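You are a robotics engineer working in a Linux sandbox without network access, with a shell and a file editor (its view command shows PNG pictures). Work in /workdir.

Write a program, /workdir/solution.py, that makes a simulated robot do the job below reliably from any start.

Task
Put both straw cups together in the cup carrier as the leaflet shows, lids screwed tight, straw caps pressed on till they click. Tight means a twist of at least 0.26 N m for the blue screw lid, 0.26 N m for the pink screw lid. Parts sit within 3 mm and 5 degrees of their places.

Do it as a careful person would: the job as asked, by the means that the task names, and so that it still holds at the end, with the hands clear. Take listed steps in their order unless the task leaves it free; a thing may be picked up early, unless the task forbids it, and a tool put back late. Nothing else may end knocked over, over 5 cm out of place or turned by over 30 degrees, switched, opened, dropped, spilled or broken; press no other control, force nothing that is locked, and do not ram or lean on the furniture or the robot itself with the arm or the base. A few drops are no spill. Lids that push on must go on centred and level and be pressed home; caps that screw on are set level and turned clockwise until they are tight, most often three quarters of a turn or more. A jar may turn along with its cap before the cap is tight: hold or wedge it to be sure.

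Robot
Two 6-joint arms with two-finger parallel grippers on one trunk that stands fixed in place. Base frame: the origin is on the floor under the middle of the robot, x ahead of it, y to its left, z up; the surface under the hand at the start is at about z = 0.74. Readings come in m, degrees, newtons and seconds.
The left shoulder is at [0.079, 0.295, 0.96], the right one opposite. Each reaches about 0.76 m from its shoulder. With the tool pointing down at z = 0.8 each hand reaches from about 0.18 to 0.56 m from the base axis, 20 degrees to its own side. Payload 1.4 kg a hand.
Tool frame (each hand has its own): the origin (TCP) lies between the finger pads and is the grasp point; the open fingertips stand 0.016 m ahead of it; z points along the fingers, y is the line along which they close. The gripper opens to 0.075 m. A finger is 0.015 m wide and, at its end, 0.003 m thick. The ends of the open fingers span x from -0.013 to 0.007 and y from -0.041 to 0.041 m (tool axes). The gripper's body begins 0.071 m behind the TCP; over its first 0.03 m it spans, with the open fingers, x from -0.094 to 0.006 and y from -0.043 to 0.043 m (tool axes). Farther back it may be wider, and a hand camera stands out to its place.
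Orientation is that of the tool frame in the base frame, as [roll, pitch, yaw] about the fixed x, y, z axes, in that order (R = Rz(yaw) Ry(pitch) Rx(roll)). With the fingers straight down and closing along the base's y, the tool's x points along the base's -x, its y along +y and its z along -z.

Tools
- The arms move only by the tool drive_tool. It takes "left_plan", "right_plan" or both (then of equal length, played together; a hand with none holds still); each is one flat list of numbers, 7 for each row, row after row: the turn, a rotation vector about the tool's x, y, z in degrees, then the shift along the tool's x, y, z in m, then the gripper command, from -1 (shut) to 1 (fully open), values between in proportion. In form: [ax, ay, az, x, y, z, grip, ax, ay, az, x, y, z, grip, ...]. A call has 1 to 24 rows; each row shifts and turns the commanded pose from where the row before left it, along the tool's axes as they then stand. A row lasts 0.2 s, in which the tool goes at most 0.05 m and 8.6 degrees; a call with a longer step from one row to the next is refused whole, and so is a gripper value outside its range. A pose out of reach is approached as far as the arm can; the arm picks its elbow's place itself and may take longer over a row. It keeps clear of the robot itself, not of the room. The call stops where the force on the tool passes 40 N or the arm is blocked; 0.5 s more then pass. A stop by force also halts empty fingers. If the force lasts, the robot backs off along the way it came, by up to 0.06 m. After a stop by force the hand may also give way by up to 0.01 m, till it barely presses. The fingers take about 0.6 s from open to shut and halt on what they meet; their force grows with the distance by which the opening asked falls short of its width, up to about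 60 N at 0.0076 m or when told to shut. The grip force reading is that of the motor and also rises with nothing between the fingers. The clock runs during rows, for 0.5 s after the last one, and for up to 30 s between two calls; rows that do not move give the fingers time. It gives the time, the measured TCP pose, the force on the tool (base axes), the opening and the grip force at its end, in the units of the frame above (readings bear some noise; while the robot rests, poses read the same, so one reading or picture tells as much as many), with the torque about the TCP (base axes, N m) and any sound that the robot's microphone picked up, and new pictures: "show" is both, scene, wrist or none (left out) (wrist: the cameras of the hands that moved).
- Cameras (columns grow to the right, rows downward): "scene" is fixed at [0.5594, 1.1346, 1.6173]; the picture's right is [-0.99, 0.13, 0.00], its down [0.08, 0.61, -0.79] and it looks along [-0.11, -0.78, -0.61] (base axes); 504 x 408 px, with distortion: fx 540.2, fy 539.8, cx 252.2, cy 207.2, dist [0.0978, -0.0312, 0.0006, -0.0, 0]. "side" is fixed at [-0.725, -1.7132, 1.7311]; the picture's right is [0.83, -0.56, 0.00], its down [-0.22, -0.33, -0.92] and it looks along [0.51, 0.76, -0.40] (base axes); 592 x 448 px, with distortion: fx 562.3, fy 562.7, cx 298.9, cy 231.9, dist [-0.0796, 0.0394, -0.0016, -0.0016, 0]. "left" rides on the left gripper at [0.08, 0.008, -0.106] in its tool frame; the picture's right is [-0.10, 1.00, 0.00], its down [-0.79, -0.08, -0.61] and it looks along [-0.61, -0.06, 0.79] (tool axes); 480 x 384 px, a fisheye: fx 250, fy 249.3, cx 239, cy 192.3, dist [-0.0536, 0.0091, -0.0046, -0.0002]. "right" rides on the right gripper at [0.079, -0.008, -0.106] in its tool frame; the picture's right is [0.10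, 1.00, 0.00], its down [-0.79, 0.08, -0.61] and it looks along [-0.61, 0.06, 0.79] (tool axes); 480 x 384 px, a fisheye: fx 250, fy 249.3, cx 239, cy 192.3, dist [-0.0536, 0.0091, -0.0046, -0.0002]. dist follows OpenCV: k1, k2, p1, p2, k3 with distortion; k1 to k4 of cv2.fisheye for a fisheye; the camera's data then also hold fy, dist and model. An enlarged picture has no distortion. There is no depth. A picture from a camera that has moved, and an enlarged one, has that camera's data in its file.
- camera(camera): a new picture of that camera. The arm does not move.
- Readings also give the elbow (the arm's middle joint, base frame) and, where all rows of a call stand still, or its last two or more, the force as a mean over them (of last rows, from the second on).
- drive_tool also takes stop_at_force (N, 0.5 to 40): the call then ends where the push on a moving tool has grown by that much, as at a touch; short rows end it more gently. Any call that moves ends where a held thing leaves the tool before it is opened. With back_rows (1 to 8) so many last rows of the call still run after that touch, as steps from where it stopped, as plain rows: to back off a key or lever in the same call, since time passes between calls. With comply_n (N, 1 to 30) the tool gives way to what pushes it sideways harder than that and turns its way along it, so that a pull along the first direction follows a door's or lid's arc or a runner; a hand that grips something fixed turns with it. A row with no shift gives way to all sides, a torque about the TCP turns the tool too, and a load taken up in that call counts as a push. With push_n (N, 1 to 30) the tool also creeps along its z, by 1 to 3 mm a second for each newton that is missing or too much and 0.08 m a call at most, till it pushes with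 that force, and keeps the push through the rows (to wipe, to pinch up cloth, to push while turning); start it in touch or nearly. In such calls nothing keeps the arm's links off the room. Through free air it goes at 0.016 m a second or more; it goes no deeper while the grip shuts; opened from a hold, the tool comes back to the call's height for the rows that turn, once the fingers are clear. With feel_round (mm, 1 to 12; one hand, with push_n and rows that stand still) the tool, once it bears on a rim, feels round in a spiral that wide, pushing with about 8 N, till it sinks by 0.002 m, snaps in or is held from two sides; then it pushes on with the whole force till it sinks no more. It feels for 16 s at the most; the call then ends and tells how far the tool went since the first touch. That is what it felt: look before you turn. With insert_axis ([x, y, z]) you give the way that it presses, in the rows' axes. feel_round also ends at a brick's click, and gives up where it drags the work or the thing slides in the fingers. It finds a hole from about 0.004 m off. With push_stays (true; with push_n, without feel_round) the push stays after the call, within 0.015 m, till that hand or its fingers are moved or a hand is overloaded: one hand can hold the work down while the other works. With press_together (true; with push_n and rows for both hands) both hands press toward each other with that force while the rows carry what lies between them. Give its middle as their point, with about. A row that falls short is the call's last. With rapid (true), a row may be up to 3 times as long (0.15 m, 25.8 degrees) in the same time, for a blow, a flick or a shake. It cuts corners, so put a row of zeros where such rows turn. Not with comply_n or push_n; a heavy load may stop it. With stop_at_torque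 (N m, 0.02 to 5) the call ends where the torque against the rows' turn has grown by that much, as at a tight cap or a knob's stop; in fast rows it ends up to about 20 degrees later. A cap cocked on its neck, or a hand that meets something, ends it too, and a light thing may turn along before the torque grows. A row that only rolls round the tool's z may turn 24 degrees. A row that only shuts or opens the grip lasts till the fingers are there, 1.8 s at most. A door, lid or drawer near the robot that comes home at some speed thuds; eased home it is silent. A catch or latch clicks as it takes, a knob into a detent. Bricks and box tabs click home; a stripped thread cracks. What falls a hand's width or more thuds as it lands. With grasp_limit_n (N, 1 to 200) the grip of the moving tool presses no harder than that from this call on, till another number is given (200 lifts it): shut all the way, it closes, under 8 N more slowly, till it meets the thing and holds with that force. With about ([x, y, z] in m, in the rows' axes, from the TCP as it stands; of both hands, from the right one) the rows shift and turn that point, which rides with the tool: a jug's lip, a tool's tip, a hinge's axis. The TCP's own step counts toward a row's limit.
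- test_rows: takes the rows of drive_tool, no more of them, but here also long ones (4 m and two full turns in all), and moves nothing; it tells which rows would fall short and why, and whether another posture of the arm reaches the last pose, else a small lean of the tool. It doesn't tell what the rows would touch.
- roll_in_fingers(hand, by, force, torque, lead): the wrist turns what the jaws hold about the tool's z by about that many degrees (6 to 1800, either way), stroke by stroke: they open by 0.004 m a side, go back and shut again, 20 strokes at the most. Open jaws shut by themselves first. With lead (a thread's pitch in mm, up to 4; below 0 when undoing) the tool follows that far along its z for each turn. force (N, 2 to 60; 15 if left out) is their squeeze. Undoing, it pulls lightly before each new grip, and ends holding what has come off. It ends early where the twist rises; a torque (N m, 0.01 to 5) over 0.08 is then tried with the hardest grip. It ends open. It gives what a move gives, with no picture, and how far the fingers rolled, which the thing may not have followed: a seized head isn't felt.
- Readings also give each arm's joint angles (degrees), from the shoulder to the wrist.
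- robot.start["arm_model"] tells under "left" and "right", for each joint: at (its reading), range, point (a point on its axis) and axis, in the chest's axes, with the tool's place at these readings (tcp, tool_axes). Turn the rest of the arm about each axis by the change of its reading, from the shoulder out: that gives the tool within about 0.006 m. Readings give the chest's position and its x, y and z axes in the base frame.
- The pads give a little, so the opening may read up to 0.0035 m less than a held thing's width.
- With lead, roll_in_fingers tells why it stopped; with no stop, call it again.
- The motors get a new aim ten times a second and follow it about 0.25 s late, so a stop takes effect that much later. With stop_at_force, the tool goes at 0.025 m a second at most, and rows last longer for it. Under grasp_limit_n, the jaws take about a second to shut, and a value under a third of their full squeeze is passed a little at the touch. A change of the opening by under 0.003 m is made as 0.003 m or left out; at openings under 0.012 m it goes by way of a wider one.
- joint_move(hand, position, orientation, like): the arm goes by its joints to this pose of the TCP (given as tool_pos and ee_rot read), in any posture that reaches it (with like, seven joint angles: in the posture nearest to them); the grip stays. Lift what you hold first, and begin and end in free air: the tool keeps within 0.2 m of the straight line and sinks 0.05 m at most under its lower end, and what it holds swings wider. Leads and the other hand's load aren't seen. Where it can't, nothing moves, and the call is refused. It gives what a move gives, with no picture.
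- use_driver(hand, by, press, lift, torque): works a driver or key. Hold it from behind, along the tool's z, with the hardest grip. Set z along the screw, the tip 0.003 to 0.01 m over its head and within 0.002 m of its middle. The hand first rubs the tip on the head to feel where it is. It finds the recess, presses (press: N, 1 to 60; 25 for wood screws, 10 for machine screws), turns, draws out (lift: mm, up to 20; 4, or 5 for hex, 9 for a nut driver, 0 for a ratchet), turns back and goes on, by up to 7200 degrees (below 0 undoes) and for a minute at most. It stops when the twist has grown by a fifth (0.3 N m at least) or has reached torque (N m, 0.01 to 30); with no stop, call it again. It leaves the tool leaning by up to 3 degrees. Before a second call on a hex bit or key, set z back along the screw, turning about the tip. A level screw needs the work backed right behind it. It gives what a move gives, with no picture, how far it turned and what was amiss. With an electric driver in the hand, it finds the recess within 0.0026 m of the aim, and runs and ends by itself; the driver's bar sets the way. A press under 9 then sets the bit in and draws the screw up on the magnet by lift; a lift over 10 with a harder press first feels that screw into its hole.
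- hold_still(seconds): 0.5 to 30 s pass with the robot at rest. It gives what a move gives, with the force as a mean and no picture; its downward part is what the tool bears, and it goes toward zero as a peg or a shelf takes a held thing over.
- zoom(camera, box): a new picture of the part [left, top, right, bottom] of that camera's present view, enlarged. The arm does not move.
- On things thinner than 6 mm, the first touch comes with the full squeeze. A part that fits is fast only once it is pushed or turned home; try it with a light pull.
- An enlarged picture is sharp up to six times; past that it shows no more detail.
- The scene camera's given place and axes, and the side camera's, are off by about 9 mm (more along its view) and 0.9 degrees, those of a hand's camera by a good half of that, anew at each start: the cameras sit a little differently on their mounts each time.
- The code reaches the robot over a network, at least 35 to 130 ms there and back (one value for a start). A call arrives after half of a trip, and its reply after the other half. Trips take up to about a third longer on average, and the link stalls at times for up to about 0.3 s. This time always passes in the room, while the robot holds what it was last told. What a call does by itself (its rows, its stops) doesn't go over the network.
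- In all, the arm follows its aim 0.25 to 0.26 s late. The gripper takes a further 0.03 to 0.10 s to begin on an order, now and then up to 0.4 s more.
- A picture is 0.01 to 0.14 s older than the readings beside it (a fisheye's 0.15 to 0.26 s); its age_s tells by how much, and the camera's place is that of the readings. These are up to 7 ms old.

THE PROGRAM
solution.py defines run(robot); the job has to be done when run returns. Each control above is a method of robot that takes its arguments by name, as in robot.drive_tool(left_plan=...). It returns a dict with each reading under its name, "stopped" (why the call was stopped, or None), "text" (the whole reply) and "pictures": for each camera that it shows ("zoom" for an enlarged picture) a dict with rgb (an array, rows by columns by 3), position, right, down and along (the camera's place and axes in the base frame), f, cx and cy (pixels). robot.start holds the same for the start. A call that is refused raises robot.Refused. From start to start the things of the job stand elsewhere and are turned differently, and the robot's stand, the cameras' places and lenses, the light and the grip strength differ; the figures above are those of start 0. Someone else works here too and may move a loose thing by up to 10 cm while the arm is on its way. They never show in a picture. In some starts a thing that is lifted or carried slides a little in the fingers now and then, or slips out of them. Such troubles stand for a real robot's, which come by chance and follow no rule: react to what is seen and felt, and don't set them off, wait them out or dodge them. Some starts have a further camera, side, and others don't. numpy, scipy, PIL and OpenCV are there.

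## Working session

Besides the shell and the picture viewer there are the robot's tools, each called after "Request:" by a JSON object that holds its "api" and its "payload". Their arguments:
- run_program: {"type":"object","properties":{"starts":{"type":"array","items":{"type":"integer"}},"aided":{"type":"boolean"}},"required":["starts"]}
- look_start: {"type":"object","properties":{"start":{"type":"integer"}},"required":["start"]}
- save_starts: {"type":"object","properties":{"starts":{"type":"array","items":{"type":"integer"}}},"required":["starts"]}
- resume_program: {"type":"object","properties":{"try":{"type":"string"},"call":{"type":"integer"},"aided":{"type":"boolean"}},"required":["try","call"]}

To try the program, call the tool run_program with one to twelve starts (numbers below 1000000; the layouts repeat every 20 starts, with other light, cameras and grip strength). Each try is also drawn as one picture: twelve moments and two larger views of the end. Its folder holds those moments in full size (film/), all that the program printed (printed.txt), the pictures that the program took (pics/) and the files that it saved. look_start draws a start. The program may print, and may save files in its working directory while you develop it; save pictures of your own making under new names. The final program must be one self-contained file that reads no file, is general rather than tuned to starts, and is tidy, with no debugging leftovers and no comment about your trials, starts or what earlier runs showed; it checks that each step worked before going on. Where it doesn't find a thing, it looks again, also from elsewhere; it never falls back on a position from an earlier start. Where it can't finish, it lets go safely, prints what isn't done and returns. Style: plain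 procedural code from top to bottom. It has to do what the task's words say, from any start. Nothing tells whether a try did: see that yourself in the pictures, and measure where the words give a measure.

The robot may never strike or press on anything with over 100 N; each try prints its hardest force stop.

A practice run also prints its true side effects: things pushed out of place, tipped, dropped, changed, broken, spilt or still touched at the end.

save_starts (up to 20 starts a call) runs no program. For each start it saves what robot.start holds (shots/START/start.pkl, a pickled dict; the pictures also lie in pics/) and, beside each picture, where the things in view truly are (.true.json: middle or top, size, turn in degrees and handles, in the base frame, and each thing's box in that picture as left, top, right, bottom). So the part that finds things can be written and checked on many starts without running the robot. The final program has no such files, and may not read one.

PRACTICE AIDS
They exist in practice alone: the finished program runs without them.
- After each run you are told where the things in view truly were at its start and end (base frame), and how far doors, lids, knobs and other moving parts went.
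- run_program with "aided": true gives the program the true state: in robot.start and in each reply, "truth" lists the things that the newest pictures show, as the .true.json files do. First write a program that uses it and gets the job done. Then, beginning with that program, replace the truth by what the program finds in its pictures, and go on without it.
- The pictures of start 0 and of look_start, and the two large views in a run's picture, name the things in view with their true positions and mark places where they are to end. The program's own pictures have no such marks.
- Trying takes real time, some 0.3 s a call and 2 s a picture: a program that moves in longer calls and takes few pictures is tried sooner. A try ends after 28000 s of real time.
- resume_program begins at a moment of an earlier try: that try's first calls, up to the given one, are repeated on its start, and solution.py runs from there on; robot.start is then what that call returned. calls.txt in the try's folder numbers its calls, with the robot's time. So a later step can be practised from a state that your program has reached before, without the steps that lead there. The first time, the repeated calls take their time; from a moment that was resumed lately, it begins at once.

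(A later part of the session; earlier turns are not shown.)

```bash
cd /workdir && cat src/a_base.py src/b_vision.py
```

```text
"""Put two straw cups together in their carrier.

The hand cameras find the parts by fitting their known outlines. The same fit tells where
each hand truly is, so the arms' errors are learnt on the way. Lengths are in metres (shape
tables in millimetres), angles in degrees unless a rotation vector holds them.
"""
from collections import namedtuple
from contextlib import suppress
from itertools import combinations, product

import cv2
import numpy as np
from scipy.linalg import block_diag
from scipy.spatial.distance import cdist
from scipy.spatial.transform import Rotation

TABLE = 0.74
UP = np.array([0.0, 0.0, 1.0])
HANDS = ("left", "right")
COLOURS = ("blue", "pink")

things = {}
arms = {}
errors = {}
heard = []


class Trouble(Exception):
    """A step did not work out."""


# ---------------------------------------------------------------- geometry

def rot(vector):
    return cv2.Rodrigues(np.asarray(vector, float))[0]


def rotvec(R):
    return Rotation.from_matrix(R).as_rotvec()


def about(axis, degrees):
    return rot(np.radians(degrees) * np.eye(3)["xyz".index(axis)])


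def unit(v):
    return v / (np.linalg.norm(v, axis=-1, keepdims=True) + 1e-12)


def skew(v):
    return np.array([[0, -v[2], v[1]], [v[2], 0, -v[0]], [-v[1], v[0], 0]])


def angle(a, b):
    return np.degrees(np.arccos(np.clip(unit(a) @ unit(b), -1, 1)))


def swing(a, b):
    """The shortest turn that takes direction a to direction b."""
    return rot(unit(np.cross(a, b)) * np.radians(angle(a, b)))


def compose(a, b):
    return a[0] + a[1] @ b[0], a[1] @ b[1]


def inverse(a):
    return -a[1].T @ a[0], a[1].T


def shifted(pose, by):
    return pose[0] + by, pose[1]


def twisted(pose, twist):
    return pose[0] + twist[3:], rot(twist[:3]) @ pose[1]


def twist_between(a, b):
    return np.r_[rotvec(b[1] @ a[1].T), b[0] - a[0]]


# ---------------------------------------------------------------- the arms' kinematics

SIDE = {"left": 1, "right": -1}
FINGERS_DOWN = np.diag([-1.0, 1.0, -1.0])
WRIST_TO_TCP = np.array([-0.044, 0.0, -0.1663])
STRAIGHT_ELBOW = 13.76
JOINT_LOW = np.array([-140.0, -88, 18, -88, -88, -118])
JOINT_HIGH = np.array([140.0, 118, 175, 88, 88, 118])


def arm_base(hand):
    return np.array([0.06, 0.3 * SIDE[hand], 0.96])


def chain(hand, q):
    """A point on each joint's axis, the axes, and the tool's pose."""
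    base = arm_base(hand)
    R1 = about("z", q[0])
    shoulder = base + 0.02 * R1[:, 0]
    elbow = shoulder + 0.264 * (R1 @ about("y", q[1]))[:, 2]
    forearm_end = elbow + R1 @ about("y", q[1] + q[2] - 90) @ [0.245, 0, 0.06]
    R4 = R1 @ about("y", q[1] + q[2] + q[3] - 180)
    wrist = forearm_end - 0.074 * R4[:, 2]
    R6 = R4 @ about("x", q[4]) @ about("z", q[5])
    points = np.array([base, shoulder, elbow, forearm_end, wrist, wrist])
    axes = np.array([UP, R1[:, 1], R1[:, 1], R1[:, 1], R4[:, 0], R6[:, 2]])
    return points, axes, (wrist + R6 @ WRIST_TO_TCP, R6 @ FINGERS_DOWN)


def tool_at(hand, q):
    return chain(hand, q)[2]


def jacobian(hand, q):
    points, axes, (tcp, _) = chain(hand, q)
    return np.vstack([axes.T, np.cross(axes, tcp - points).T])


def joints_for(hand, pose):
    """The joint angles for a tool pose; out of reach, the arm points there with a straight elbow."""
    G = pose[1] @ FINGERS_DOWN
    w = pose[0] - G @ WRIST_TO_TCP - arm_base(hand)
    turn = np.degrees(np.arctan2(w[1], w[0]))
    M = about("z", -turn) @ G
    pitch = np.arctan2(M[0, 2], M[2, 2])
    lean, roll = -np.arcsin(np.clip(M[1, 2], -1, 1)), np.arctan2(M[1, 0], M[1, 1])
    out, up = np.hypot(w[0], w[1]) - 0.02 + 0.074 * np.sin(pitch), w[2] + 0.074 * np.cos(pitch)
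    span, upper, fore = np.hypot(out, up), 0.264, np.hypot(0.245, 0.06)
    bend = np.arccos(np.clip((span ** 2 - upper ** 2 - fore ** 2) / (2 * upper * fore), -1, 1))
    lift = np.arctan2(out, up) - np.arctan2(fore * np.sin(bend), upper + fore * np.cos(bend))
    lift, bend, pitch, lean, roll = np.degrees([lift, bend, pitch, lean, roll])
    elbow = bend + STRAIGHT_ELBOW
    return np.array([turn, lift, elbow, pitch - lift - elbow + 180, lean, roll])


def joint_room(q):
    """Degrees to the nearest joint limit; a nearly straight elbow counts as one."""
    return min((q - JOINT_LOW).min(), (JOINT_HIGH - q).min(), (q[2] - 30) / 2)


# ---------------------------------------------------------------- where the hands truly are
# The true pose differs from the read one by a twist. That twist is a Gaussian process over
# the postures: offsets and slow drifts of the joints, their play, and errors of the mounts.

JOINT_OFFSET = np.radians([1.0, 1.0, 1.2, 2.0, 2.0, 3.0])
JOINT_DRIFT = np.radians([0.3, 0.4, 0.4, 0.5, 0.5, 0.5])
JOINT_PLAY = np.radians([0.15, 0.12, 0.12, 0.2, 0.2, 0.25])
MOUNT_ERROR = np.r_[np.radians([0.7, 0.7, 0.7]), 0.003, 0.003, 0.003]
TOOL_ERROR = np.r_[np.radians([0.7, 0.7, 0.7]), 0.001, 0.001, 0.001]
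LOOSE_ERROR = np.r_[np.radians([0.3, 0.3, 0.3]), 0.001, 0.001, 0.001]
MAP_ERROR = np.r_[0, 0, np.radians(3), 0.02, 0.02, 0.005]


def posture(hand, q):
    """What the error process needs to know about a posture."""
    tcp, R = tool_at(hand, q)

    def lever(point):
        return np.block([[np.eye(3), np.zeros((3, 3))], [-skew(tcp - point), np.eye(3)]])

    J = jacobian(hand, q)
    fixed = np.hstack([J * JOINT_OFFSET, lever(arm_base(hand)) * MOUNT_ERROR,
                       np.kron(np.eye(2), R) * TOOL_ERROR])
    return dict(hand=hand, q=q, J=J, fixed=fixed, map=lever([0.45, 0, TABLE]) * MAP_ERROR,
                travel=arms[hand]["travel"] + abs(q - arms[hand]["q"]))


def covariance(rows, columns):
    def stack(postures, key):
        return np.array([p[key] for p in postures])

    def outer(key, weight=None):
        a, b = stack(rows, key), stack(columns, key)
        if weight is None:
            return np.einsum("aik,bjk->aibj", a, b)
        return np.einsum("aik,abk,bjk->aibj", a, weight, b)

    apart = stack(rows, "q")[:, None] - stack(columns, "q")
    near = np.exp(-0.5 * ((apart / 45) ** 2).sum(2))
    moved = abs(stack(rows, "travel")[:, None] - stack(columns, "travel"))
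    joints = near[..., None] * JOINT_DRIFT ** 2 + np.exp(-moved / 6) * JOINT_PLAY ** 2
    own = outer("fixed") + outer("J", joints) + np.einsum("ab,ij->aibj", near, np.diag(LOOSE_ERROR ** 2))
    same = stack(rows, "hand")[:, None] == stack(columns, "hand")
    return (own * same[:, None, :, None] + outer("map")).reshape(6 * len(rows), -1)


def learn(fixes):
    """Take in fixes: postures with the information on their twist, and that times the twist (evidence)."""
    own = [[fix for fix in errors.get("fixes", []) + fixes if fix["hand"] == hand] for hand in HANDS]
    fixes = [fix for series in own for fix in series[:6] + series[6:][-34:]]
    known = block_diag(*[fix["information"] for fix in fixes])
    gain = np.linalg.inv(np.eye(len(known)) + known @ covariance(fixes, fixes))
    errors.update(fixes=fixes, weights=gain @ np.concatenate([fix["evidence"] for fix in fixes]), certainty=gain @ known)


def errors_at(postures):
    """The expected twists from the read poses to the true ones, and their covariance."""
    prior = covariance(postures, postures)
    if not errors:
        return np.zeros((len(postures), 6)), prior
    link = covariance(postures, errors["fixes"])
    return (link @ errors["weights"]).reshape(-1, 6), prior - link @ errors["certainty"] @ link.T


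def true_pose(hand, q=None):
    q = arms[hand]["q"] if q is None else q
    return twisted(tool_at(hand, q), errors_at([posture(hand, q)])[0][0])


def true_joints(hand, pose):
    """The joint readings at which the tool truly has this pose."""
    q = joints_for(hand, pose)
    for _ in range(2):
        q = joints_for(hand, twisted(pose, -errors_at([posture(hand, q)])[0][0]))
    return q


# ---------------------------------------------------------------- shapes (mm)
# Round parts: the outer profile as (radius, height), from the bottom up, and the radius of the dark
# bore in the top (of a cap, in the bottom).

PROFILE = {
    "bumper": [(28.3, 0), (29.55, 1.9), (29.55, 32)],
    "cup": [(24, 0), (26, 2), (26, 82), (23.9, 82), (23.9, 94)],
    "basket": [(16.5, 0), (19, 2.5), (19, 69.6), (23.5, 69.6), (23.5, 79)],
    "lid": [(29, 0), (29, 22.4), (27.3, 24.8), (9.6, 24.8), (9, 30)],
    "straw": [(4, 0), (4, 111.5), (6.8, 111.5), (6.8, 114.5), (4, 114.5), (4, 129), (3.3, 130)],
    "cap": [(9, 0), (9, 19), (5.1, 24)],
}
BORE = {"bumper": 26.6, "cup": 20.45, "basket": 17, "lid": 6.2, "straw": 2.65, "cap": 4.2}
STRIPES = (47.9, 52.4, 56.9, 61.4, 65.9, 70.4)
SLOTS = (5, 63)
CARRIER = (100, 49, 16.6)
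POCKET = (52, 3, 30.5)
LABEL = (24, -44.7, -31.4)
STAND = (60, 30, 40)
LEAFLET = (210, 300, 30)
LEAFLET_DISC = (64, 137.5, 52, 21)
EXTENT = {"bumper": 0.034, "cup": 0.054, "basket": 0.046, "lid": 0.033, "straw": 0.066, "cap": 0.016,
          "carrier": 0.113, "stand": 0.075, "leaflet": 0.37}
CHANNEL = {"blue": 0, "pink": 1, "white": 2, "wood": 3}

# A finger, as (x, y beyond half the opening, z) in the tool frame.
FINGER_EDGE = [(7.3, 7.3, -14.4), (7.6, 1.85, 13.6), (5.8, 0.2, 15.4), (-5.5, 0.0, 14.6), (-33.1, 0.9, -17.3)]
FINGER_BASE = [(4, 4, -56), (7, 25, -45), (7, 31, -66), (6, 7, -70), (-60, 5, -62), (-60, 31, -66)]
CAMERA_AT = np.array([0.0795, 0.0078, -0.1055])
FAINT_GRAIN = 0.0004
SWELL = 0.00015

edge_cache = {}


def ring(radius, height, middle=(0, 0)):
    """Points on a level circle, and the radial directions there."""
    turn = np.linspace(0, 2 * np.pi, int(max(28, 2.2 * radius)), endpoint=False)
    radial = np.c_[np.cos(turn), np.sin(turn), 0 * turn]
    return radius * radial + [*middle, height], radial


def samples(points, along, inward, channel, face, other=None, grain=1):
    """Edge samples. With two faces they count where the outline runs, else where the face shows.

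    Fine edges have a grain (m): they count only in a close fit, and where a pixel is smaller than that.
    """
    columns = [points, along, inward, face, face if other is None else other]
    flags = [channel, other is not None, grain]
    return np.hstack([np.broadcast_to(c, points.shape) for c in columns] + [np.tile(flags, (len(points), 1))])


def rectangle(x0, x1, y0, y1, height, channel, spacing, sign=1):
    corners = np.array([(x0, y0, height), (x1, y0, height), (x1, y1, height), (x0, y1, height)], float)
    sides = []
    for a, b in zip(corners, np.roll(corners, -1, 0)):
        count = int(max(3, np.linalg.norm(b - a) / spacing))
        points = a + np.outer((np.arange(count) + 0.5) / count, b - a)
        sides.append(samples(points, unit(b - a), sign * np.cross(UP, unit(b - a)), channel, UP))
    return sides


def fixed_edges(kind, colour):
    """The edges of a thing that stay in place whichever way it is seen."""
    channel, light, edges = CHANNEL[colour], CHANNEL["white"], []
    if kind == "carrier":
        x, y, top = CARRIER
        edges += rectangle(-x, x, -y, y, top, light, 5)
        for name, middle in zip(COLOURS, (-POCKET[0], POCKET[0])):
            points, radial = ring(POCKET[2], top, (middle, POCKET[1]))
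            edges.append(samples(points, np.cross(UP, radial), radial, light, UP, grain=0.002))
            edges += rectangle(middle - LABEL[0], middle + LABEL[0], *LABEL[1:], top, CHANNEL[name], 3)
    elif kind == "stand":
        x, y, top = STAND
        for height, face in ((top, UP), (0, -UP)):
            for side in rectangle(-x, x, -y, y, height, channel, 4):
                edges.append(samples(side[:, :3], side[:, 3:6], side[:, 6:9] - face, channel, face, -side[:, 6:9]))
        for corner in np.array([(x, y, 0), (-x, y, 0), (x, -y, 0), (-x, -y, 0)]):
            points = corner + np.outer(np.linspace(3, top - 3, 8), UP)
            edges.append(samples(points, UP, -np.sign(corner), channel, *np.diag(np.sign(corner))[:2]))
    elif kind == "leaflet":
        for name, middle in zip(COLOURS, LEAFLET_DISC):
            points, radial = ring(LEAFLET_DISC[3], 0, (middle, LEAFLET_DISC[2]))
            edges.append(samples(points, np.cross(UP, radial), -radial, CHANNEL[name], UP))
            edges += rectangle(middle - 17, middle + 17, 18.5, 27.5, 0, CHANNEL[name], 4)
        edges += rectangle(30, 171.5, 15.5, 84.5, 0, light, 5, sign=-1)
    else:
        corners = np.array([(0, 0)] + PROFILE[kind] + [(0, PROFILE[kind][-1][1])], float)
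        runs = unit(np.diff(corners, axis=0))
        for (radius, height), before, after in zip(corners[1:-1], runs[:-1], runs[1:]):
            if before[0] * after[1] - before[1] * after[0] > 0:
                points, radial = ring(radius, height)
                a, b = (run[1] * radial - run[0] * UP for run in (before, after))
                edges.append(samples(points, np.cross(UP, radial), -a - b, channel, a, b))
        points, radial = ring(BORE[kind], corners[-1, 1] * (kind != "cap"))
        edges.append(samples(points, np.cross(UP, radial), radial, light, -UP if kind == "cap" else UP,
                             grain=FAINT_GRAIN if kind == "straw" else 1))
        for i, height in enumerate(STRIPES if kind == "cup" else ()):
            points, radial = ring(PROFILE["cup"][1][0], height)
            edges.append(samples(points, np.cross(UP, radial), UP if i % 2 else -UP, channel, radial, grain=0.0005))
    return np.vstack(edges)


def edges_of(thing, eye):
    """A thing's edges as seen from a point: places, directions, inward vectors, channels, outline flags, grains."""
    kind, (p, R) = thing["kind"], thing["pose"]
    key = kind, thing["colour"]
    if key not in edge_cache:
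        edge_cache[key] = fixed_edges(*key)
    edges, eye = edge_cache[key], 1000 * R.T @ (eye - p)
    view = unit(eye - edges[:, :3])
    a, b = (view * edges[:, 9:12]).sum(1), (view * edges[:, 12:15]).sum(1)
    edges = [edges[np.where(edges[:, 16] > 0, a * b < 0, a > 0.2)]]
    profile = PROFILE.get(kind, [])
    for (radius, low), (radius_above, high) in zip(profile, profile[1:]):
        if radius == radius_above and np.hypot(*eye[:2]) > 1.3 * radius:
            count = int(max(3, min(high - low, 60) / 2.5))
            heights = low + (high - low) * (np.arange(count) + 0.5) / count
            if kind == "basket" and thing.get("held"):
                heights = heights[(heights < SLOTS[0]) | (heights > SLOTS[1])]
            for sign in (-1, 1):
                turn = np.arctan2(eye[1], eye[0]) + sign * np.arccos(radius / np.hypot(*eye[:2]))
                radial = np.array([np.cos(turn), np.sin(turn), 0])
                edges.append(samples(radius * radial + np.outer(heights, UP), UP, -radial,
                                     CHANNEL[thing["colour"]], radial, radial))
    edges = np.vstack(edges)
    return (p + edges[:, :3] @ (thing.get("squeeze", np.eye(3)) @ R).T / 1000, edges[:, 3:6] @ R.T,
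            edges[:, 6:9] @ R.T, edges[:, 15].astype(int), edges[:, 16] > 0, edges[:, 17])


def solids(kind):
    """A thing as cylinders (radius, low, high) or as one box (low corner, high corner)."""
    if kind in PROFILE:
< truncated lines 353-378 >
...  for solid in solids(thing["kind"]):
            if len(solid) == 2:
                a, b = (solid[0] + skin - start) / ray, (solid[1] - skin - start) / ray
                enter, leave = np.minimum(a, b).max(1), np.maximum(a, b).min(1)
            else:
                radius, low, high = solid
                a, b = (low + skin / 2 - start[:, 2]) / ray[:, 2], (high - skin / 2 - start[:, 2]) / ray[:, 2]
                run = (ray[:, :2] ** 2).sum(1)
                closest = -(start[:, :2] * ray[:, :2]).sum(1) / run
                half = np.sqrt(np.maximum(closest ** 2 - ((start[:, :2] ** 2).sum(1) - (radius - skin) ** 2) / run, 0))
                enter = np.maximum(np.minimum(a, b), closest - half)
                leave = np.minimum(np.maximum(a, b), closest + half)
            covered[near] |= np.minimum(leave, 1) > np.maximum(enter, 0) + 1e-6
    return covered


def behind_spheres(points, eye, spheres):
    sights, toward = points - eye, spheres[:, :3] - eye
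    nearest = np.clip(unit(sights) @ toward.T, 0, np.linalg.norm(sights, axis=1)[:, None])
    return ((toward ** 2).sum(1) - 2 * nearest * (unit(sights) @ toward.T) + nearest ** 2 < spheres[:, 3] ** 2).any(1)


# ---------------------------------------------------------------- pictures

def nominal_mount(hand):
    s = SIDE[hand]
    return CAMERA_AT * [1, s, 1], about("z", 90 + 5.6 * s) @ about("x", -37.74)


def project(picture, points):
    """Pixels of points given in the camera's frame."""
    x, y, z = points.T
    if picture.get("model") == "fisheye":
        off = np.hypot(x, y) + 1e-12
        turn = np.minimum(np.arctan2(off, z), 1.6)
        scale = turn * np.polyval([*picture["dist"][::-1], 1], turn ** 2) / off
    else:
        scale = 1 / np.maximum(z, 1e-3)
    return np.c_[picture["f"] * x * scale + picture["cx"], picture.get("fy", picture["f"]) * y * scale + picture["cy"]]


def pixels(picture, camera, points):
    return project(picture, (np.atleast_2d(points) - camera[0]) @ camera[1])


def on_level(picture, camera, at, height):
    """Where the rays through pixels of a fisheye picture meet a level plane."""
    x, y = (at[:, 0] - picture["cx"]) / picture["f"], (at[:, 1] - picture["cy"]) / picture["fy"]
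    turn = off = np.hypot(x, y) + 1e-9
    for _ in range(5):
        turn = off / np.polyval([*picture["dist"][::-1], 1], turn ** 2)
    rays = np.c_[np.sin(turn) * x / off, np.sin(turn) * y / off, np.cos(turn)] @ camera[1].T
    return camera[0] + rays * (height - camera[0][2]) / np.minimum(rays[:, 2:], -1e-3)


def finger_points(outline, gap, side):
    return (np.array(outline) + [0, 500 * gap, 0]) * [1, side, 1] / 1000


def free_pixels(picture, mount, gap):
    """Where a picture shows neither the hand's own gripper nor the lens's dark corners."""
    height, width = picture["rgb"].shape[:2]
    free = np.full((height, width), 255, np.uint8)
    if picture.get("model") == "fisheye":
        v, u = np.mgrid[:height, :width]
        free[np.hypot(u - picture["cx"], v - picture["cy"]) > 236] = 0
    body = np.array([(x, y, z) for x in (0.008, -0.09) for y in (-0.05, 0, 0.05) for z in (-0.068, -0.13)])
    parts = [body]
    for side in (-1, 1):
        edge, base = finger_points(FINGER_EDGE, gap, side), finger_points(FINGER_BASE, gap, side)
        parts += [edge, np.vstack([edge[[0, 3, 4]], base])]
    for part in parts:
        part = (part[:, None] + np.linspace(0, 1, 5)[:, None, None, None] * (part - part[:, None])).reshape(-1, 3)
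        hull = cv2.convexHull(np.clip(pixels(picture, mount, part), -8000, 8000).astype(np.int32))
        cv2.fillConvexPoly(free, hull, 0)
    margin = 2 * int(1.5 + picture["f"] / 200) + 1
    return cv2.erode(free, np.ones((margin, margin), np.uint8), borderValue=0) > 0


def glare(rgb):
    """How near pixels are to being burnt out, from 0 to 1."""
    return np.clip((rgb.mean(-1) - 205) / 40, 0, 1)


def prepare(picture, hand, gap):
    """A picture with even colours and a mask of the pixels that show the room."""
    arm = arms[hand]
    image = cv2.GaussianBlur(picture["rgb"].astype(np.float32), (0, 0), 0.7 if picture["f"] < 400 else 1.1)
    return dict(picture, image=image * (1 + (arm["balance"] - 1) * (1 - glare(image))[..., None]),
                free=free_pixels(picture, arm["mount"], gap))


def tones(rgb):
    """How blue, how pink, how bright and how wood-coloured pixels are; a part's edge steps by about 1."""
    r, g, b = np.moveaxis(rgb, -1, 0)
    total, washed = r + g + b + 30, 1 + 1.7 * glare(rgb)
    return np.stack([np.clip((b - r) / total / 0.25, 0, 1),
                     np.clip((r - g + np.minimum(b - g, 0)) / total / 0.09 * washed, 0, np.clip(r / 25 - 1, 0, 1)),
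                     np.log(r + g + 20) / 0.22,
                     np.clip(np.minimum(r - b, 2.2 * (g - b)) / total / 0.28, 0, 1.5)], -1)


def find_edges(picture, at, inward, channel, faint, reach):
    """Along each line across an expected edge, the offset of the best step of the right kind.

    At a faint edge, which has its own colour behind it, any step in the shading will do.
    """
    offsets = np.arange(-np.ceil(reach) - 3, np.ceil(reach) + 3.1, 0.5)
    line = (at[:, None] + inward[:, None] * offsets[:, None]).astype(np.float32)
    rgb = cv2.remap(picture["image"], line[..., 0], line[..., 1], cv2.INTER_LINEAR, borderMode=cv2.BORDER_REPLICATE)
    free = cv2.remap(picture["free"].view(np.uint8), line[..., 0], line[..., 1], cv2.INTER_NEAREST)[:, 4:-4] > 0
    row = np.arange(len(at))
    tone = tones(rgb)[row, :, channel]
    change = rgb[:, 8:] - rgb[:, :-8]
    shading = np.linalg.norm(change, axis=2) / (np.linalg.norm(rgb[:, 4:-4], axis=2) + 40) / 0.07
    step = np.where(faint[:, None], np.minimum(shading, 0.8), np.clip(tone[:, 8:] - tone[:, :-8], 0, 1.5))
    slope = ((rgb[:, 5:-3] - rgb[:, 3:-5]) * unit(change)).sum(2)
    offsets, peak = offsets[4:-4], np.zeros(step.shape, bool)
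    peak[:, 1:-1] = (slope[:, 1:-1] >= slope[:, :-2]) & (slope[:, 1:-1] > np.maximum(slope[:, 2:], 1.5))
    score = peak * free * (step > 0.3) * step * np.exp(-0.5 * (offsets / reach) ** 2)
    best = np.clip(score.argmax(1), 1, len(offsets) - 2)
    before, top, after = (slope[row, best + k] for k in (-1, 0, 1))
    offset = offsets[best] + 0.25 * np.clip((before - after) / np.minimum(before - 2 * top + after, -1e-6), -1, 1)
    return offset, np.minimum(step[row, best], 1) * (score[row, best] > 0)


def measure(picture, camera, edges, reach):
    """Match edges in a picture: which are in view, their offsets and strengths, and d(offset)/d(point)."""
    points, along, inward, channel, faint = edges
    at = pixels(picture, camera, points)
    height, width = picture["free"].shape
    u, v = np.round(at).astype(int).T
    seen = picture["free"][np.clip(v, 0, height - 1), np.clip(u, 0, width - 1)]
    seen &= (points - camera[0]) @ camera[1][:, 2] > 0.02
    if not seen.any():
        return seen, np.zeros(0), np.zeros(0), np.zeros((0, 3))
    at = at[seen]
    slopes = np.stack([pixels(picture, camera, points[seen] + d) - at for d in 1e-5 * np.eye(3)], 2) / 1e-5
    tangent = unit(np.einsum("nij,nj->ni", slopes, along[seen]))
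    normal = np.c_[tangent[:, 1], -tangent[:, 0]]
    normal *= np.where(np.einsum("ni,nij,nj->n", normal, slopes, inward[seen]) < 0, -1, 1)[:, None]
    offset, strength = find_edges(picture, at, normal, channel[seen], faint[seen], reach)
    return seen, offset, strength, np.einsum("ni,nij->nj", normal, slopes)


def narrowing(widest):
    return [reach for reach in (22, 16, 12, 9, 7, 5, 4, 3, 2.5) if reach <= widest] + [2, 2]


def match(view, items, blockers, reach):
    """All matches of the items' edges in a view: points, owners, offsets, strengths and slopes."""
    camera = compose(view["tool"], view["mount"])
    parts = [edges_of(item, camera[0]) for item in items]
    owner = np.concatenate([np.full(len(part[0]), i) for i, part in enumerate(parts)])
    points, along, inward, channel, outline, grain = (np.concatenate(column) for column in zip(*parts))
    among, faint, found = [*items, *blockers], np.zeros(len(points), bool), []
    clear = ~hidden(points, camera[0], among) & ~behind_spheres(points, camera[0], view["other"])
    for colour in {item["colour"] for item in items}:
        own = np.flatnonzero(clear & outline & (channel == CHANNEL[colour]))
        beyond = camera[0] + 3 * (points[own] - 0.0005 * unit(inward[own]) - camera[0])
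        faint[own] = hidden(beyond, camera[0], [thing for thing in among if thing["colour"] == colour])
    if reach > 3:
        clear &= (grain == 1) & ~(faint & np.array([bool(item.get("tied")) for item in items])[owner])
    grain = np.where(faint, FAINT_GRAIN, grain) / np.linalg.norm(points - camera[0], axis=1)
    for picture in view["pictures"]:
        zoom = max(1, picture["f"] / 250) ** (0.9 if reach > 3 else 0.6)
        use = np.flatnonzero(clear & (grain * picture["f"] > 1))
        seen, offset, strength, slope = measure(picture, camera, [a[use] for a in (points, along, inward, channel, faint)], reach * zoom)
        found.append((points[use[seen]], owner[use[seen]], offset / zoom, strength, slope / zoom))
    return [np.concatenate(column) for column in zip(*found)]


def prior_of(doubt, items):
    """The information on the tools' twists, the items' twists and how much thicker each item looks than it is."""
    blocks = [doubt] + [item["doubt"] for item in items] + [SWELL ** 2 * np.eye(len(items))]
    prior = block_diag(*[np.linalg.inv(block + 1e-12 * np.eye(len(block))) for block in blocks])
    own, index = np.eye(len(prior)), {item.get("name"): len(doubt) + 6 * i for i, item in enumerate(items)}
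    for item, base in product(items, items):
        if item.get("tied") and item["on"] == base["name"]:
            a, b = index[item["name"]], index[base["name"]]
            own[a + 3:a + 6, b:b + 6] = np.c_[skew(item["pose"][0] - base["pose"][0]), -np.eye(3)]
    return own.T @ prior @ own


def fit(views, doubt, items, widest, blockers=()):
    """Fit the views' tool poses and the items' poses to the pictures, in place.

    doubt is the covariance of the tools about their "expected" poses. Each item is a thing with a covariance of its
    own under "doubt"; a "held" one moves with the tool, a "tied" one with what it is on. The items get "shown" (edge
    samples in each view) and "fitting" (those of them that fit). Returns the covariance after the fit.
    """
    first, last = 6 * len(views), 6 * len(views) + 6 * len(items)
    prior = prior_of(doubt, items)
    riding = np.array([bool(item.get("held")) for item in items])
    total = np.r_[np.ravel([twist_between(view["expected"], view["tool"]) for view in views]), np.zeros(7 * len(items))]
    for reach in narrowing(widest):
        pivots = np.array([item["pose"][0] + item["pose"][1][:, 2] * item.get("pivot", 0) for item in items])
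        rows = []
        for v, view in enumerate(views):
            points, owner, offset, strength, slope = match(view, items, blockers, reach)
            J, each, scale = np.zeros((len(points), len(prior))), np.arange(len(points)), np.linalg.norm(slope, axis=1)
            J[:, 6 * v:6 * v + 6] = -np.c_[np.cross(points - view["tool"][0], slope), slope] * ~riding[owner, None]
            J[each[:, None], first + 6 * owner[:, None] + np.arange(6)] = np.c_[np.cross(points - pivots[owner], slope), slope]
            J[each, last + owner] = -scale
            noise = (0.2 + 0.04 * reach) ** 2 + (0.0001 * scale) ** 2
            crowd = np.maximum(1, np.bincount(owner, minlength=len(items))[owner] / 30)
            rows.append((J, offset, strength / noise / crowd, owner * len(views) + v))
        J, offset, weight, group = (np.concatenate(column) for column in zip(*rows))
        step = np.zeros(len(prior))
        for width in (1, 0.6, 0.4, 0.3, 0.3):
            robust = weight / (1 + ((offset - J @ step) / (width * reach)) ** 2) ** 2
            information = J.T @ (J * robust[:, None]) + prior
            step = np.linalg.solve(information, J.T @ (robust * offset) - prior @ total)
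        total[:last] += step[:last]
        before = views[0]["tool"]
        for view, twist in zip(views, step[:first].reshape(-1, 6)):
            view["tool"] = twisted(view["tool"], twist)
        for item, pivot, twist, rides in zip(items, pivots, step[first:last].reshape(-1, 6), riding):
            turn = rot(twist[:3])
            item["pose"] = pivot + twist[3:] + turn @ (item["pose"][0] - pivot), turn @ item["pose"][1]
            if rides:
                item["pose"] = compose(views[0]["tool"], compose(inverse(before), item["pose"]))
    fitting = (weight > 0) & (abs(offset - J @ step) < 1)
    for key, which in (("shown", group), ("fitting", group[fitting])):
        for item, counts in zip(items, np.bincount(which, minlength=len(items) * len(views)).reshape(len(items), -1)):
            item[key] = counts
    return np.linalg.inv(information)[:last, :last]


def support(item):
    return item["fitting"].sum() / max(1, item["shown"].sum())


def finger_edges(gap):
    rows = []
    for side in (-1, 1):
        corners = finger_points(FINGER_EDGE, gap, side)
        inside = corners[[0, 1, 3, 4]].mean(0)
        for a, b, count in zip(corners, corners[1:], (24, 6, 10, 24)):
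            points = a + np.outer((np.arange(count) + 0.5) / count, b - a)
            rows.append(np.c_[points, np.tile(unit(b - a), (count, 1)), points - inside])
    rows = np.vstack(rows)
    return rows[:, :3], rows[:, 3:6], rows[:, 6:], np.full(len(rows), CHANNEL["white"]), np.zeros(len(rows), bool)


def calibrate_camera(hand, pictures, gap):
    """Find the camera's colour cast, and its true place on the hand from the open fingers."""
    mount = nominal_mount(hand)
    free = free_pixels(pictures[0], mount, gap)
    free[170:] = False
    grey = np.median(np.concatenate([picture["rgb"][free] for picture in pictures]), axis=0)
    arms[hand]["balance"] = (grey.mean() / grey).astype(np.float32)
    brightest = np.max([picture["rgb"] for picture in pictures], axis=0).astype(np.float32)
    image = cv2.GaussianBlur(np.minimum(brightest, 0.8 * grey.mean()), (0, 0), 0.7)
    picture = dict(pictures[0], image=image, free=np.ones(free.shape, bool))
    edges, total = finger_edges(gap), np.zeros(6)
    prior = np.diag(np.r_[np.radians([0.35] * 3), [0.004] * 3] ** -2.0)
    for reach in narrowing(16):
        seen, offset, strength, slope = measure(picture, mount, edges, reach)
        J, step = -np.c_[np.cross(edges[0][seen] - mount[0], slope), slope], np.zeros(6)
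        for width in (1, 0.6, 0.4, 0.3):
            weight = strength / (1 + ((offset - J @ step) / (width * reach)) ** 2) / (0.25 * reach) ** 2
            step = np.linalg.solve(J.T @ (J * weight[:, None]) + prior, J.T @ (weight * offset) - prior @ total)
        mount, total = twisted(mount, step), total + step
    arms[hand]["mount"] = mount
    return np.mean((strength > 0) & (abs(offset) < 1))
```

```bash
cd /workdir && sed -n 128,165p src/b_vision.py; cat src/c_motion.py
```

```text
            edges[:, 6:9] @ R.T, edges[:, 15].astype(int), edges[:, 16] > 0, edges[:, 17])


def solids(kind):
    """A thing as cylinders (radius, low, high) or as one box (low corner, high corner)."""
    if kind in PROFILE:
        profile = PROFILE[kind]
        return [((r0 + r1) / 2000, z0 / 1000, z1 / 1000)
                for (r0, z0), (r1, z1) in zip(profile, profile[1:]) if z1 > z0]
    if kind == "leaflet":
        return [(np.array([-LEAFLET[0], 0, -6]) / 1000, np.array([LEAFLET[0], LEAFLET[1], 0]) / 1000)]
    size = np.array(CARRIER if kind == "carrier" else STAND) / 1000
    return [(size * [-1, -1, 0], size)]


def middle(thing):
    kind = thing["kind"]
    return thing["pose"][0] + thing["pose"][1][:, 2] * (PROFILE[kind][-1][1] / 2000 if kind in PROFILE else 0.008)


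def hidden(points, eye, among):
    """Which points have one of these things between them and the eye."""
    covered, sights, skin = np.zeros(len(points), bool), unit(points - eye), 0.0005
    for thing in among:
        toward = middle(thing) - eye
        near = np.flatnonzero(sights @ toward > np.sqrt(max(0, toward @ toward - EXTENT[thing["kind"]] ** 2)))
        if not len(near):
            continue
        p, R = thing["pose"]
        R = np.linalg.solve(thing["squeeze"], R) if "squeeze" in thing else R
        start, ray = (points[near] - p) @ R, (eye - points[near]) @ R + 1e-9
        for solid in solids(thing["kind"]):
            if len(solid) == 2:
                a, b = (solid[0] + skin - start) / ray, (solid[1] - skin - start) / ray
                enter, leave = np.minimum(a, b).max(1), np.maximum(a, b).min(1)
            else:
                radius, low, high = solid
                a, b = (low + skin / 2 - start[:, 2]) / ray[:, 2], (high - skin / 2 - start[:, 2]) / ray[:, 2]
# ---------------------------------------------------------------- room for the arms

# The robot's own plate, and what lies beyond the work table: lowest and highest corners.
KEEP_OUT = np.array([[(-0.2, -0.5, 0.8), (0.175, 0.5, 0.895)], [(0.79, -1, 0.7), (1.2, 1, 0.9)],
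                     [(0, 0.67, 0.7), (1.2, 1, 0.85)], [(0, -1, 0.7), (1.2, -0.67, 0.85)]])
BODY = np.array([(x, y, -86, 18) for x in (-77, -44, -11) for y in (-36, -12, 12, 36)]
                + [(-44, 0, z, 33) for z in (-115, -145)]
                + [(15, 0, -114, 14), (45, 0, -114, 12), (87, 0, -116, 23)]) / 1000
FINGER = np.array([(x, thick / 2, z, thick / 2)
                   for z, thick in ((14, 3), (7, 4), (0, 5), (-8, 7), (-16, 9), (-26, 15), (-38, 22), (-54, 28))
                   for x in np.linspace(7 - thick / 2, 0.87 * z - 18 + thick / 2, 4)]) / 1000


def placed(spheres, pose):
    return np.c_[spheres[:, :3] @ pose[1].T + pose[0], spheres[:, 3]]


def arm_spheres(hand, q, gap):
    """Spheres (x, y, z, radius) that fill the arm, and those that fill its fingers."""
    points, axes, tool = chain(hand, q)
    links = np.vstack([np.linspace(points[2], points[3], 6), points[4], points[4] + 0.05 * axes[4]])
    finger = FINGER + [0, gap / 2, 0, 0]
    return (np.vstack([np.c_[links, np.full(len(links), 0.036)], placed(BODY, tool)]),
            placed(np.vstack([finger, finger * [1, -1, 1, 1]]), tool))


def load_spheres(hand):
    """Points all over what a hand holds, in its tool frame."""
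    spheres, part = [], things.get(held_by(hand))
    if part is None:
        return np.zeros((0, 4))
    for radius, low, high in solids(part["kind"]):
        for z in np.linspace(low, high, 2 + int((high - low) / 0.015)):
            turns = np.linspace(0, 2 * np.pi, 12 if radius > 0.01 else 3, endpoint=False)
            spheres += [(radius * np.cos(turn), radius * np.sin(turn), z, 0) for turn in turns]
    return placed(np.array(spheres), part["in_hand"])


def boxes_of(named, boxes=()):
    """Things as rounded boxes: names, middles, axes, half sizes and radii."""
    boxes = list(boxes)
    for name, thing in named.items():
        p, R = thing["pose"]
        for solid in solids(thing["kind"]):
            radius, low, high = (solid[0], solid[1] * UP, solid[2] * UP) if len(solid) == 3 else (0, *solid)
            boxes.append((name, p + R @ (low + high) / 2, R, (high - low) / 2, radius))
    return dict(zip(("names", "middle", "axes", "half", "radius"), map(np.array, zip(*boxes))))


def obstacles(hand, leave_out=(), parked=True):
    """All that a hand may hit: the surroundings, the things and the other arm, parked or as it is."""
    fixed = [("", (low + high) / 2, np.eye(3), (high - low) / 2, 0) for low, high in KEEP_OUT]
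    world = boxes_of({name: thing for name, thing in things.items() if name not in leave_out and not thing["held"]}, fixed)
    other = other_hand(hand)
    world["arm"] = arm_spheres(other, PARKED[other] if parked else joints_for(other, true_pose(other)), WIDE_OPEN)
    return world


def distances(spheres, world):
    """The distance of the spheres from each of the boxes."""
    beyond = np.maximum(abs((spheres[:, :3] - world["middle"][:, None]) @ world["axes"]) - world["half"][:, None], 0)
    across = np.maximum(np.hypot(beyond[..., 0], beyond[..., 1]) - world["radius"][:, None], 0)
    return (np.hypot(across, beyond[..., 2]) - spheres[:, 3]).min(1)


def spacing(spheres, others):
    """The distance of each of the spheres from the nearest of some others."""
    return (cdist(spheres[:, :3], others[:, :3]) - others[:, 3]).min(1) - spheres[:, 3]


def clearance(hand, q, gap, world, touching=None, load=None):
    """How far the arm and its load keep from everything; the fingers may be at the things in touching."""
    body, fingers = arm_spheres(hand, q, gap)
    if load is not None:
        fingers = np.vstack([fingers, placed(load, tool_at(hand, q))])
    gaps = [distances(body, world).min(), (body[:, 2] - body[:, 3]).min() - TABLE]
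    if touching is None:
        gaps += [distances(fingers, world).min(), (fingers[:, 2] - fingers[:, 3]).min() - TABLE]
    else:
        gaps.append(distances(fingers, world)[~np.isin(world["names"], touching)].min())
    own, other = np.vstack([body, fingers[::3]]), np.vstack([world["arm"][0], world["arm"][1][::3]])
    return min(*gaps, spacing(own, other).min())


def raised(hand, q, lift):
    """The joints for the tool so much higher, tipped outward as far as the reach needs."""
    p, R = tool_at(hand, q)
    for tip in range(0, 60, 6):
        higher = joints_for(hand, (p + lift * UP, rot(-np.radians(tip) * about("z", q[0])[:, 1]) @ R))
        if joint_room(higher) > min(3, joint_room(q) - 0.1):
            return higher
    return q


def dense(corners, degrees=2.5):
    path = [corners[0]]
    for a, b in zip(corners, corners[1:]):
        path += list(np.linspace(a, b, 2 + int(abs(b - a).max() / degrees))[1:])


def route(hand, goal):
    """A path of joint angles to a pose, over whatever stands between."""
    start, end, gap = joints_for(hand, true_pose(hand)), joints_for(hand, goal), arms[hand]["gap"]
    world, load = obstacles(hand, parked=False), load_spheres(hand)
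    ends = [(tool_at(hand, q)[0], clearance(hand, q, gap, world, load=load) - 0.003) for q in (start, end)]
    lifts = (0, 0.04, 0.08, 0.13, 0.19)
    best, best_margin = None, -0.015
    for first, second in sorted(((a, b) for a in lifts for b in lifts), key=sum):
        path, margin = dense([start, raised(hand, start, first), raised(hand, end, second), end]), 1
        for q in path:
            wanted = min(0.03, *(room + 0.25 * np.linalg.norm((tool_at(hand, q)[0] - p)[:2]) for p, room in ends))
            margin = min(margin, clearance(hand, q, gap, world, load=load) - wanted)
            if margin <= best_margin:
                break
        else:
            best, best_margin = path, margin
            if margin >= 0:
                break
    if best is None:
        raise Trouble(f"no free way for the {hand} hand")
    return best


# ---------------------------------------------------------------- moving
# Each joint is a spring with friction. Its command is set ahead of the wanted angle by the lag
# that friction causes, and by the deflection that gives a wanted force.

STIFFNESS = np.radians([80, 80, 80, 10, 10, 10])
FRICTION = np.array([0.3, 0.89, 0.51, 0.45, 0.44, 0.43])
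FRICTION_ONSET = np.array([0.15, 0.05, 0.07, 0.11, 0.11, 0.08])
SAG = np.array([0, -0.24, 0, -0.07, 0, 0])
WIDE_OPEN = 0.075
PARKED = {hand: np.array([40.0 * SIDE[hand], -5, 100, 70, 0, 0]) for hand in HANDS}


def other_hand(hand):
    return HANDS[1 - HANDS.index(hand)]


def held_by(hand):
    return next((name for name, thing in things.items() if thing["held"] == hand), None)


def joints_read(reply, hand):
    turn = Rotation.from_euler("xyz", reply[hand + "_ee_rot"], degrees=True)
    return joints_for(hand, (np.array(reply[hand + "_tool_pos"]), turn.as_matrix()))


def note(reply):
    heard.append(reply.get("heard") or "")
    for hand, arm in arms.items():
        q = joints_read(reply, hand)
        arm.update(q=q, travel=arm["travel"] + abs(q - arm["q"]), gap=reply[hand + "_finger_gap"],
                   force=np.array(reply[hand + "_ft_force"]), torque=np.array(reply[hand + "_torque"]))


def send(robot, aims, still=1, **options):
    """Command each hand through its list of joint angles."""
    plans, count = {}, max(map(len, aims.values())) + still
    for hand, path in aims.items():
        arm, rows = arms[hand], []
        for aim in path:
            step = twist_between(tool_at(hand, arm["aim"]), tool_at(hand, aim))
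            pose = tool_at(hand, arm["aim"])
            parts = 1 + int(max(np.degrees(np.linalg.norm(step[:3])) / 8.5, np.linalg.norm(step[3:]) / 0.049))
            for _ in range(parts):
                rows.append([*np.degrees(step[:3] @ pose[1]) / parts, *step[3:] @ pose[1] / parts, arm["grip"]])
                pose = twisted(pose, step / parts)
            arm["aim"] = aim
        plans[hand], count = rows, max(count, len(rows) + still)
    for hand, rows in plans.items():
        rows += [[0] * 6 + [arms[hand]["grip"]]] * (count - len(rows))
    for i in range(0, count, 24):
        reply = robot.drive_tool(**{hand + "_plan": np.ravel(rows[i:i + 24]).tolist() for hand, rows in plans.items()},
                                 **options)
        note(reply)
        if reply["stopped"]:
            for hand in aims:
                arms[hand].update(aim=arms[hand]["q"] + SAG, lag=np.zeros(6))
            raise Trouble(reply["stopped"])


def paced(hand, path, speed):
    """Points on a path of joint angles, one for each row, with a gentle start and end."""
    poses = [tool_at(hand, q) for q in path]
    steps = np.array([twist_between(a, b) for a, b in zip(poses, poses[1:])])
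    rows = np.maximum(np.degrees(np.linalg.norm(steps[:, :3], axis=1)) / 7.5, np.linalg.norm(steps[:, 3:], axis=1) / speed / 0.2)
    along = np.r_[0, np.cumsum(rows + 1e-9)]
    count = int(along[-1] + 2.3) if along[-1] > 0.5 else 1
    pace = np.cumsum(np.minimum(1, 0.4 * np.minimum(np.arange(1, count + 1), np.arange(count, 0, -1))))
    return np.array([np.interp(pace / pace[-1] * along[-1], along, column) for column in np.transpose(path)]).T


def deflection(hand, q, force, twist=0):
    """How far the command must lie ahead for the fingers to push down with a force and to twist clockwise."""
    push = -force * UP
    return jacobian(hand, q).T @ np.r_[np.cross(PINCH * tool_at(hand, q)[1][:, 2], push) - twist * UP, push] / STIFFNESS


def follow(robot, paths, speed=0.22, still=1, force=0):
    """Move along paths of joint angles, which are meant as those of an arm without errors."""
    aims = {}
    for hand, path in paths.items():
        arm, aims[hand] = arms[hand], []
        before = arm["q"]
        for point in paced(hand, path, speed):
            q = true_joints(hand, tool_at(hand, point))
            arm["lag"] = arm["lag"] + (np.sign(q - before) * FRICTION - arm["lag"]) * (1 - np.exp(-abs(q - before) / FRICTION_ONSET))
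            aims[hand].append(np.clip(q + arm["lag"] + SAG + deflection(hand, q, force), JOINT_LOW, JOINT_HIGH))
            before = q
    send(robot, aims, still)


def settle_lag(hand, start):
    """After a free move, bring the believed command into line with where the arm has got to."""
    arm = arms[hand]
    trust = np.exp(-abs(arm["q"] - start) / 1.5)
    seen = np.clip(arm["aim"] - arm["q"] - SAG, -1.2 * FRICTION, 1.2 * FRICTION)
    arm["lag"] = trust * seen + (1 - trust) * arm["lag"]
    arm["aim"] = arm["q"] + arm["lag"] + SAG


def line(hand, goal):
    start = true_pose(hand)
    twist = twist_between(start, goal)
    count = 2 + int(np.linalg.norm(twist[3:]) / 0.01 + np.linalg.norm(twist[:3]) / 0.05)
    path = [joints_for(hand, twisted(start, share * twist)) for share in np.linspace(0, 1, count)]
    if min(map(joint_room, path[1:])) < -1:
        raise Trouble(f"out of the {hand} hand's reach")
    return path


def move_freely(robot, paths, speed=0.22, still=1):
    starts = {hand: arms[hand]["q"] for hand in paths}
    follow(robot, paths, speed, still)
    for hand, start in starts.items():
        settle_lag(hand, start)


def move(robot, hand, goal, speed=0.1, still=1):
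    """Move straight to a pose through free air."""
    move_freely(robot, {hand: line(hand, goal)}, speed, still)


def rise(robot, hand, lift):
    """Take the tool up, tipping it if the reach needs that."""
    q = joints_for(hand, true_pose(hand))
    path = [raised(hand, q, share * lift) for share in np.linspace(0, 1, 2 + int(lift / 0.01))]
    move_freely(robot, {hand: path}, 0.08)


def turn_joints(robot, hand, turns):
    """Turn some joints by a little, and leave the others stuck where they are."""
    arm = arms[hand]
    lag = np.where(turns == 0, arm["lag"], np.sign(turns) * FRICTION)
    rows = 1 + int(abs(turns).max() / 0.6)
    send(robot, {hand: np.linspace(arm["aim"], arm["aim"] + turns + 0.8 * (lag - arm["lag"]), rows + 1)[1:]})
    arm["lag"] = lag


def travel(robot, hand, goal):
    """Go to a pose over the things on the table."""
    move_freely(robot, {hand: route(hand, goal)}, still=2)


def park(robot, hand):
    parked = tool_at(hand, PARKED[hand])
    if np.linalg.norm(true_pose(hand)[0] - parked[0]) > 0.04:
        travel(robot, hand, parked)


def set_gap(robot, hand, gap, rows=3):
    arms[hand]["grip"] = float(np.clip(2 * gap / WIDE_OPEN - 1, -1, 1))
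    send(robot, {hand: []}, rows)


def shut(robot, hand, force):
    arms[hand]["grip"] = -1.0
    send(robot, {hand: []}, 5, grasp_limit_n=force)


def press(robot, hand, force, pose=None, rows=4, still=2):
    """Change the push on something that holds the tool at a pose."""
    arm = arms[hand]
    q = arm["q"] if pose is None else true_joints(hand, pose)
    arm["lag"] = np.zeros(6)
    send(robot, {hand: np.linspace(arm["aim"], q + SAG + deflection(hand, q, force), rows + 1)[1:]}, still)


def unload(robot, hand, pose=None):
    press(robot, hand, 0, pose, 3, 1)
    arms[hand]["lag"] = np.clip(arms[hand]["aim"] - arms[hand]["q"] - SAG, -FRICTION, FRICTION)
```

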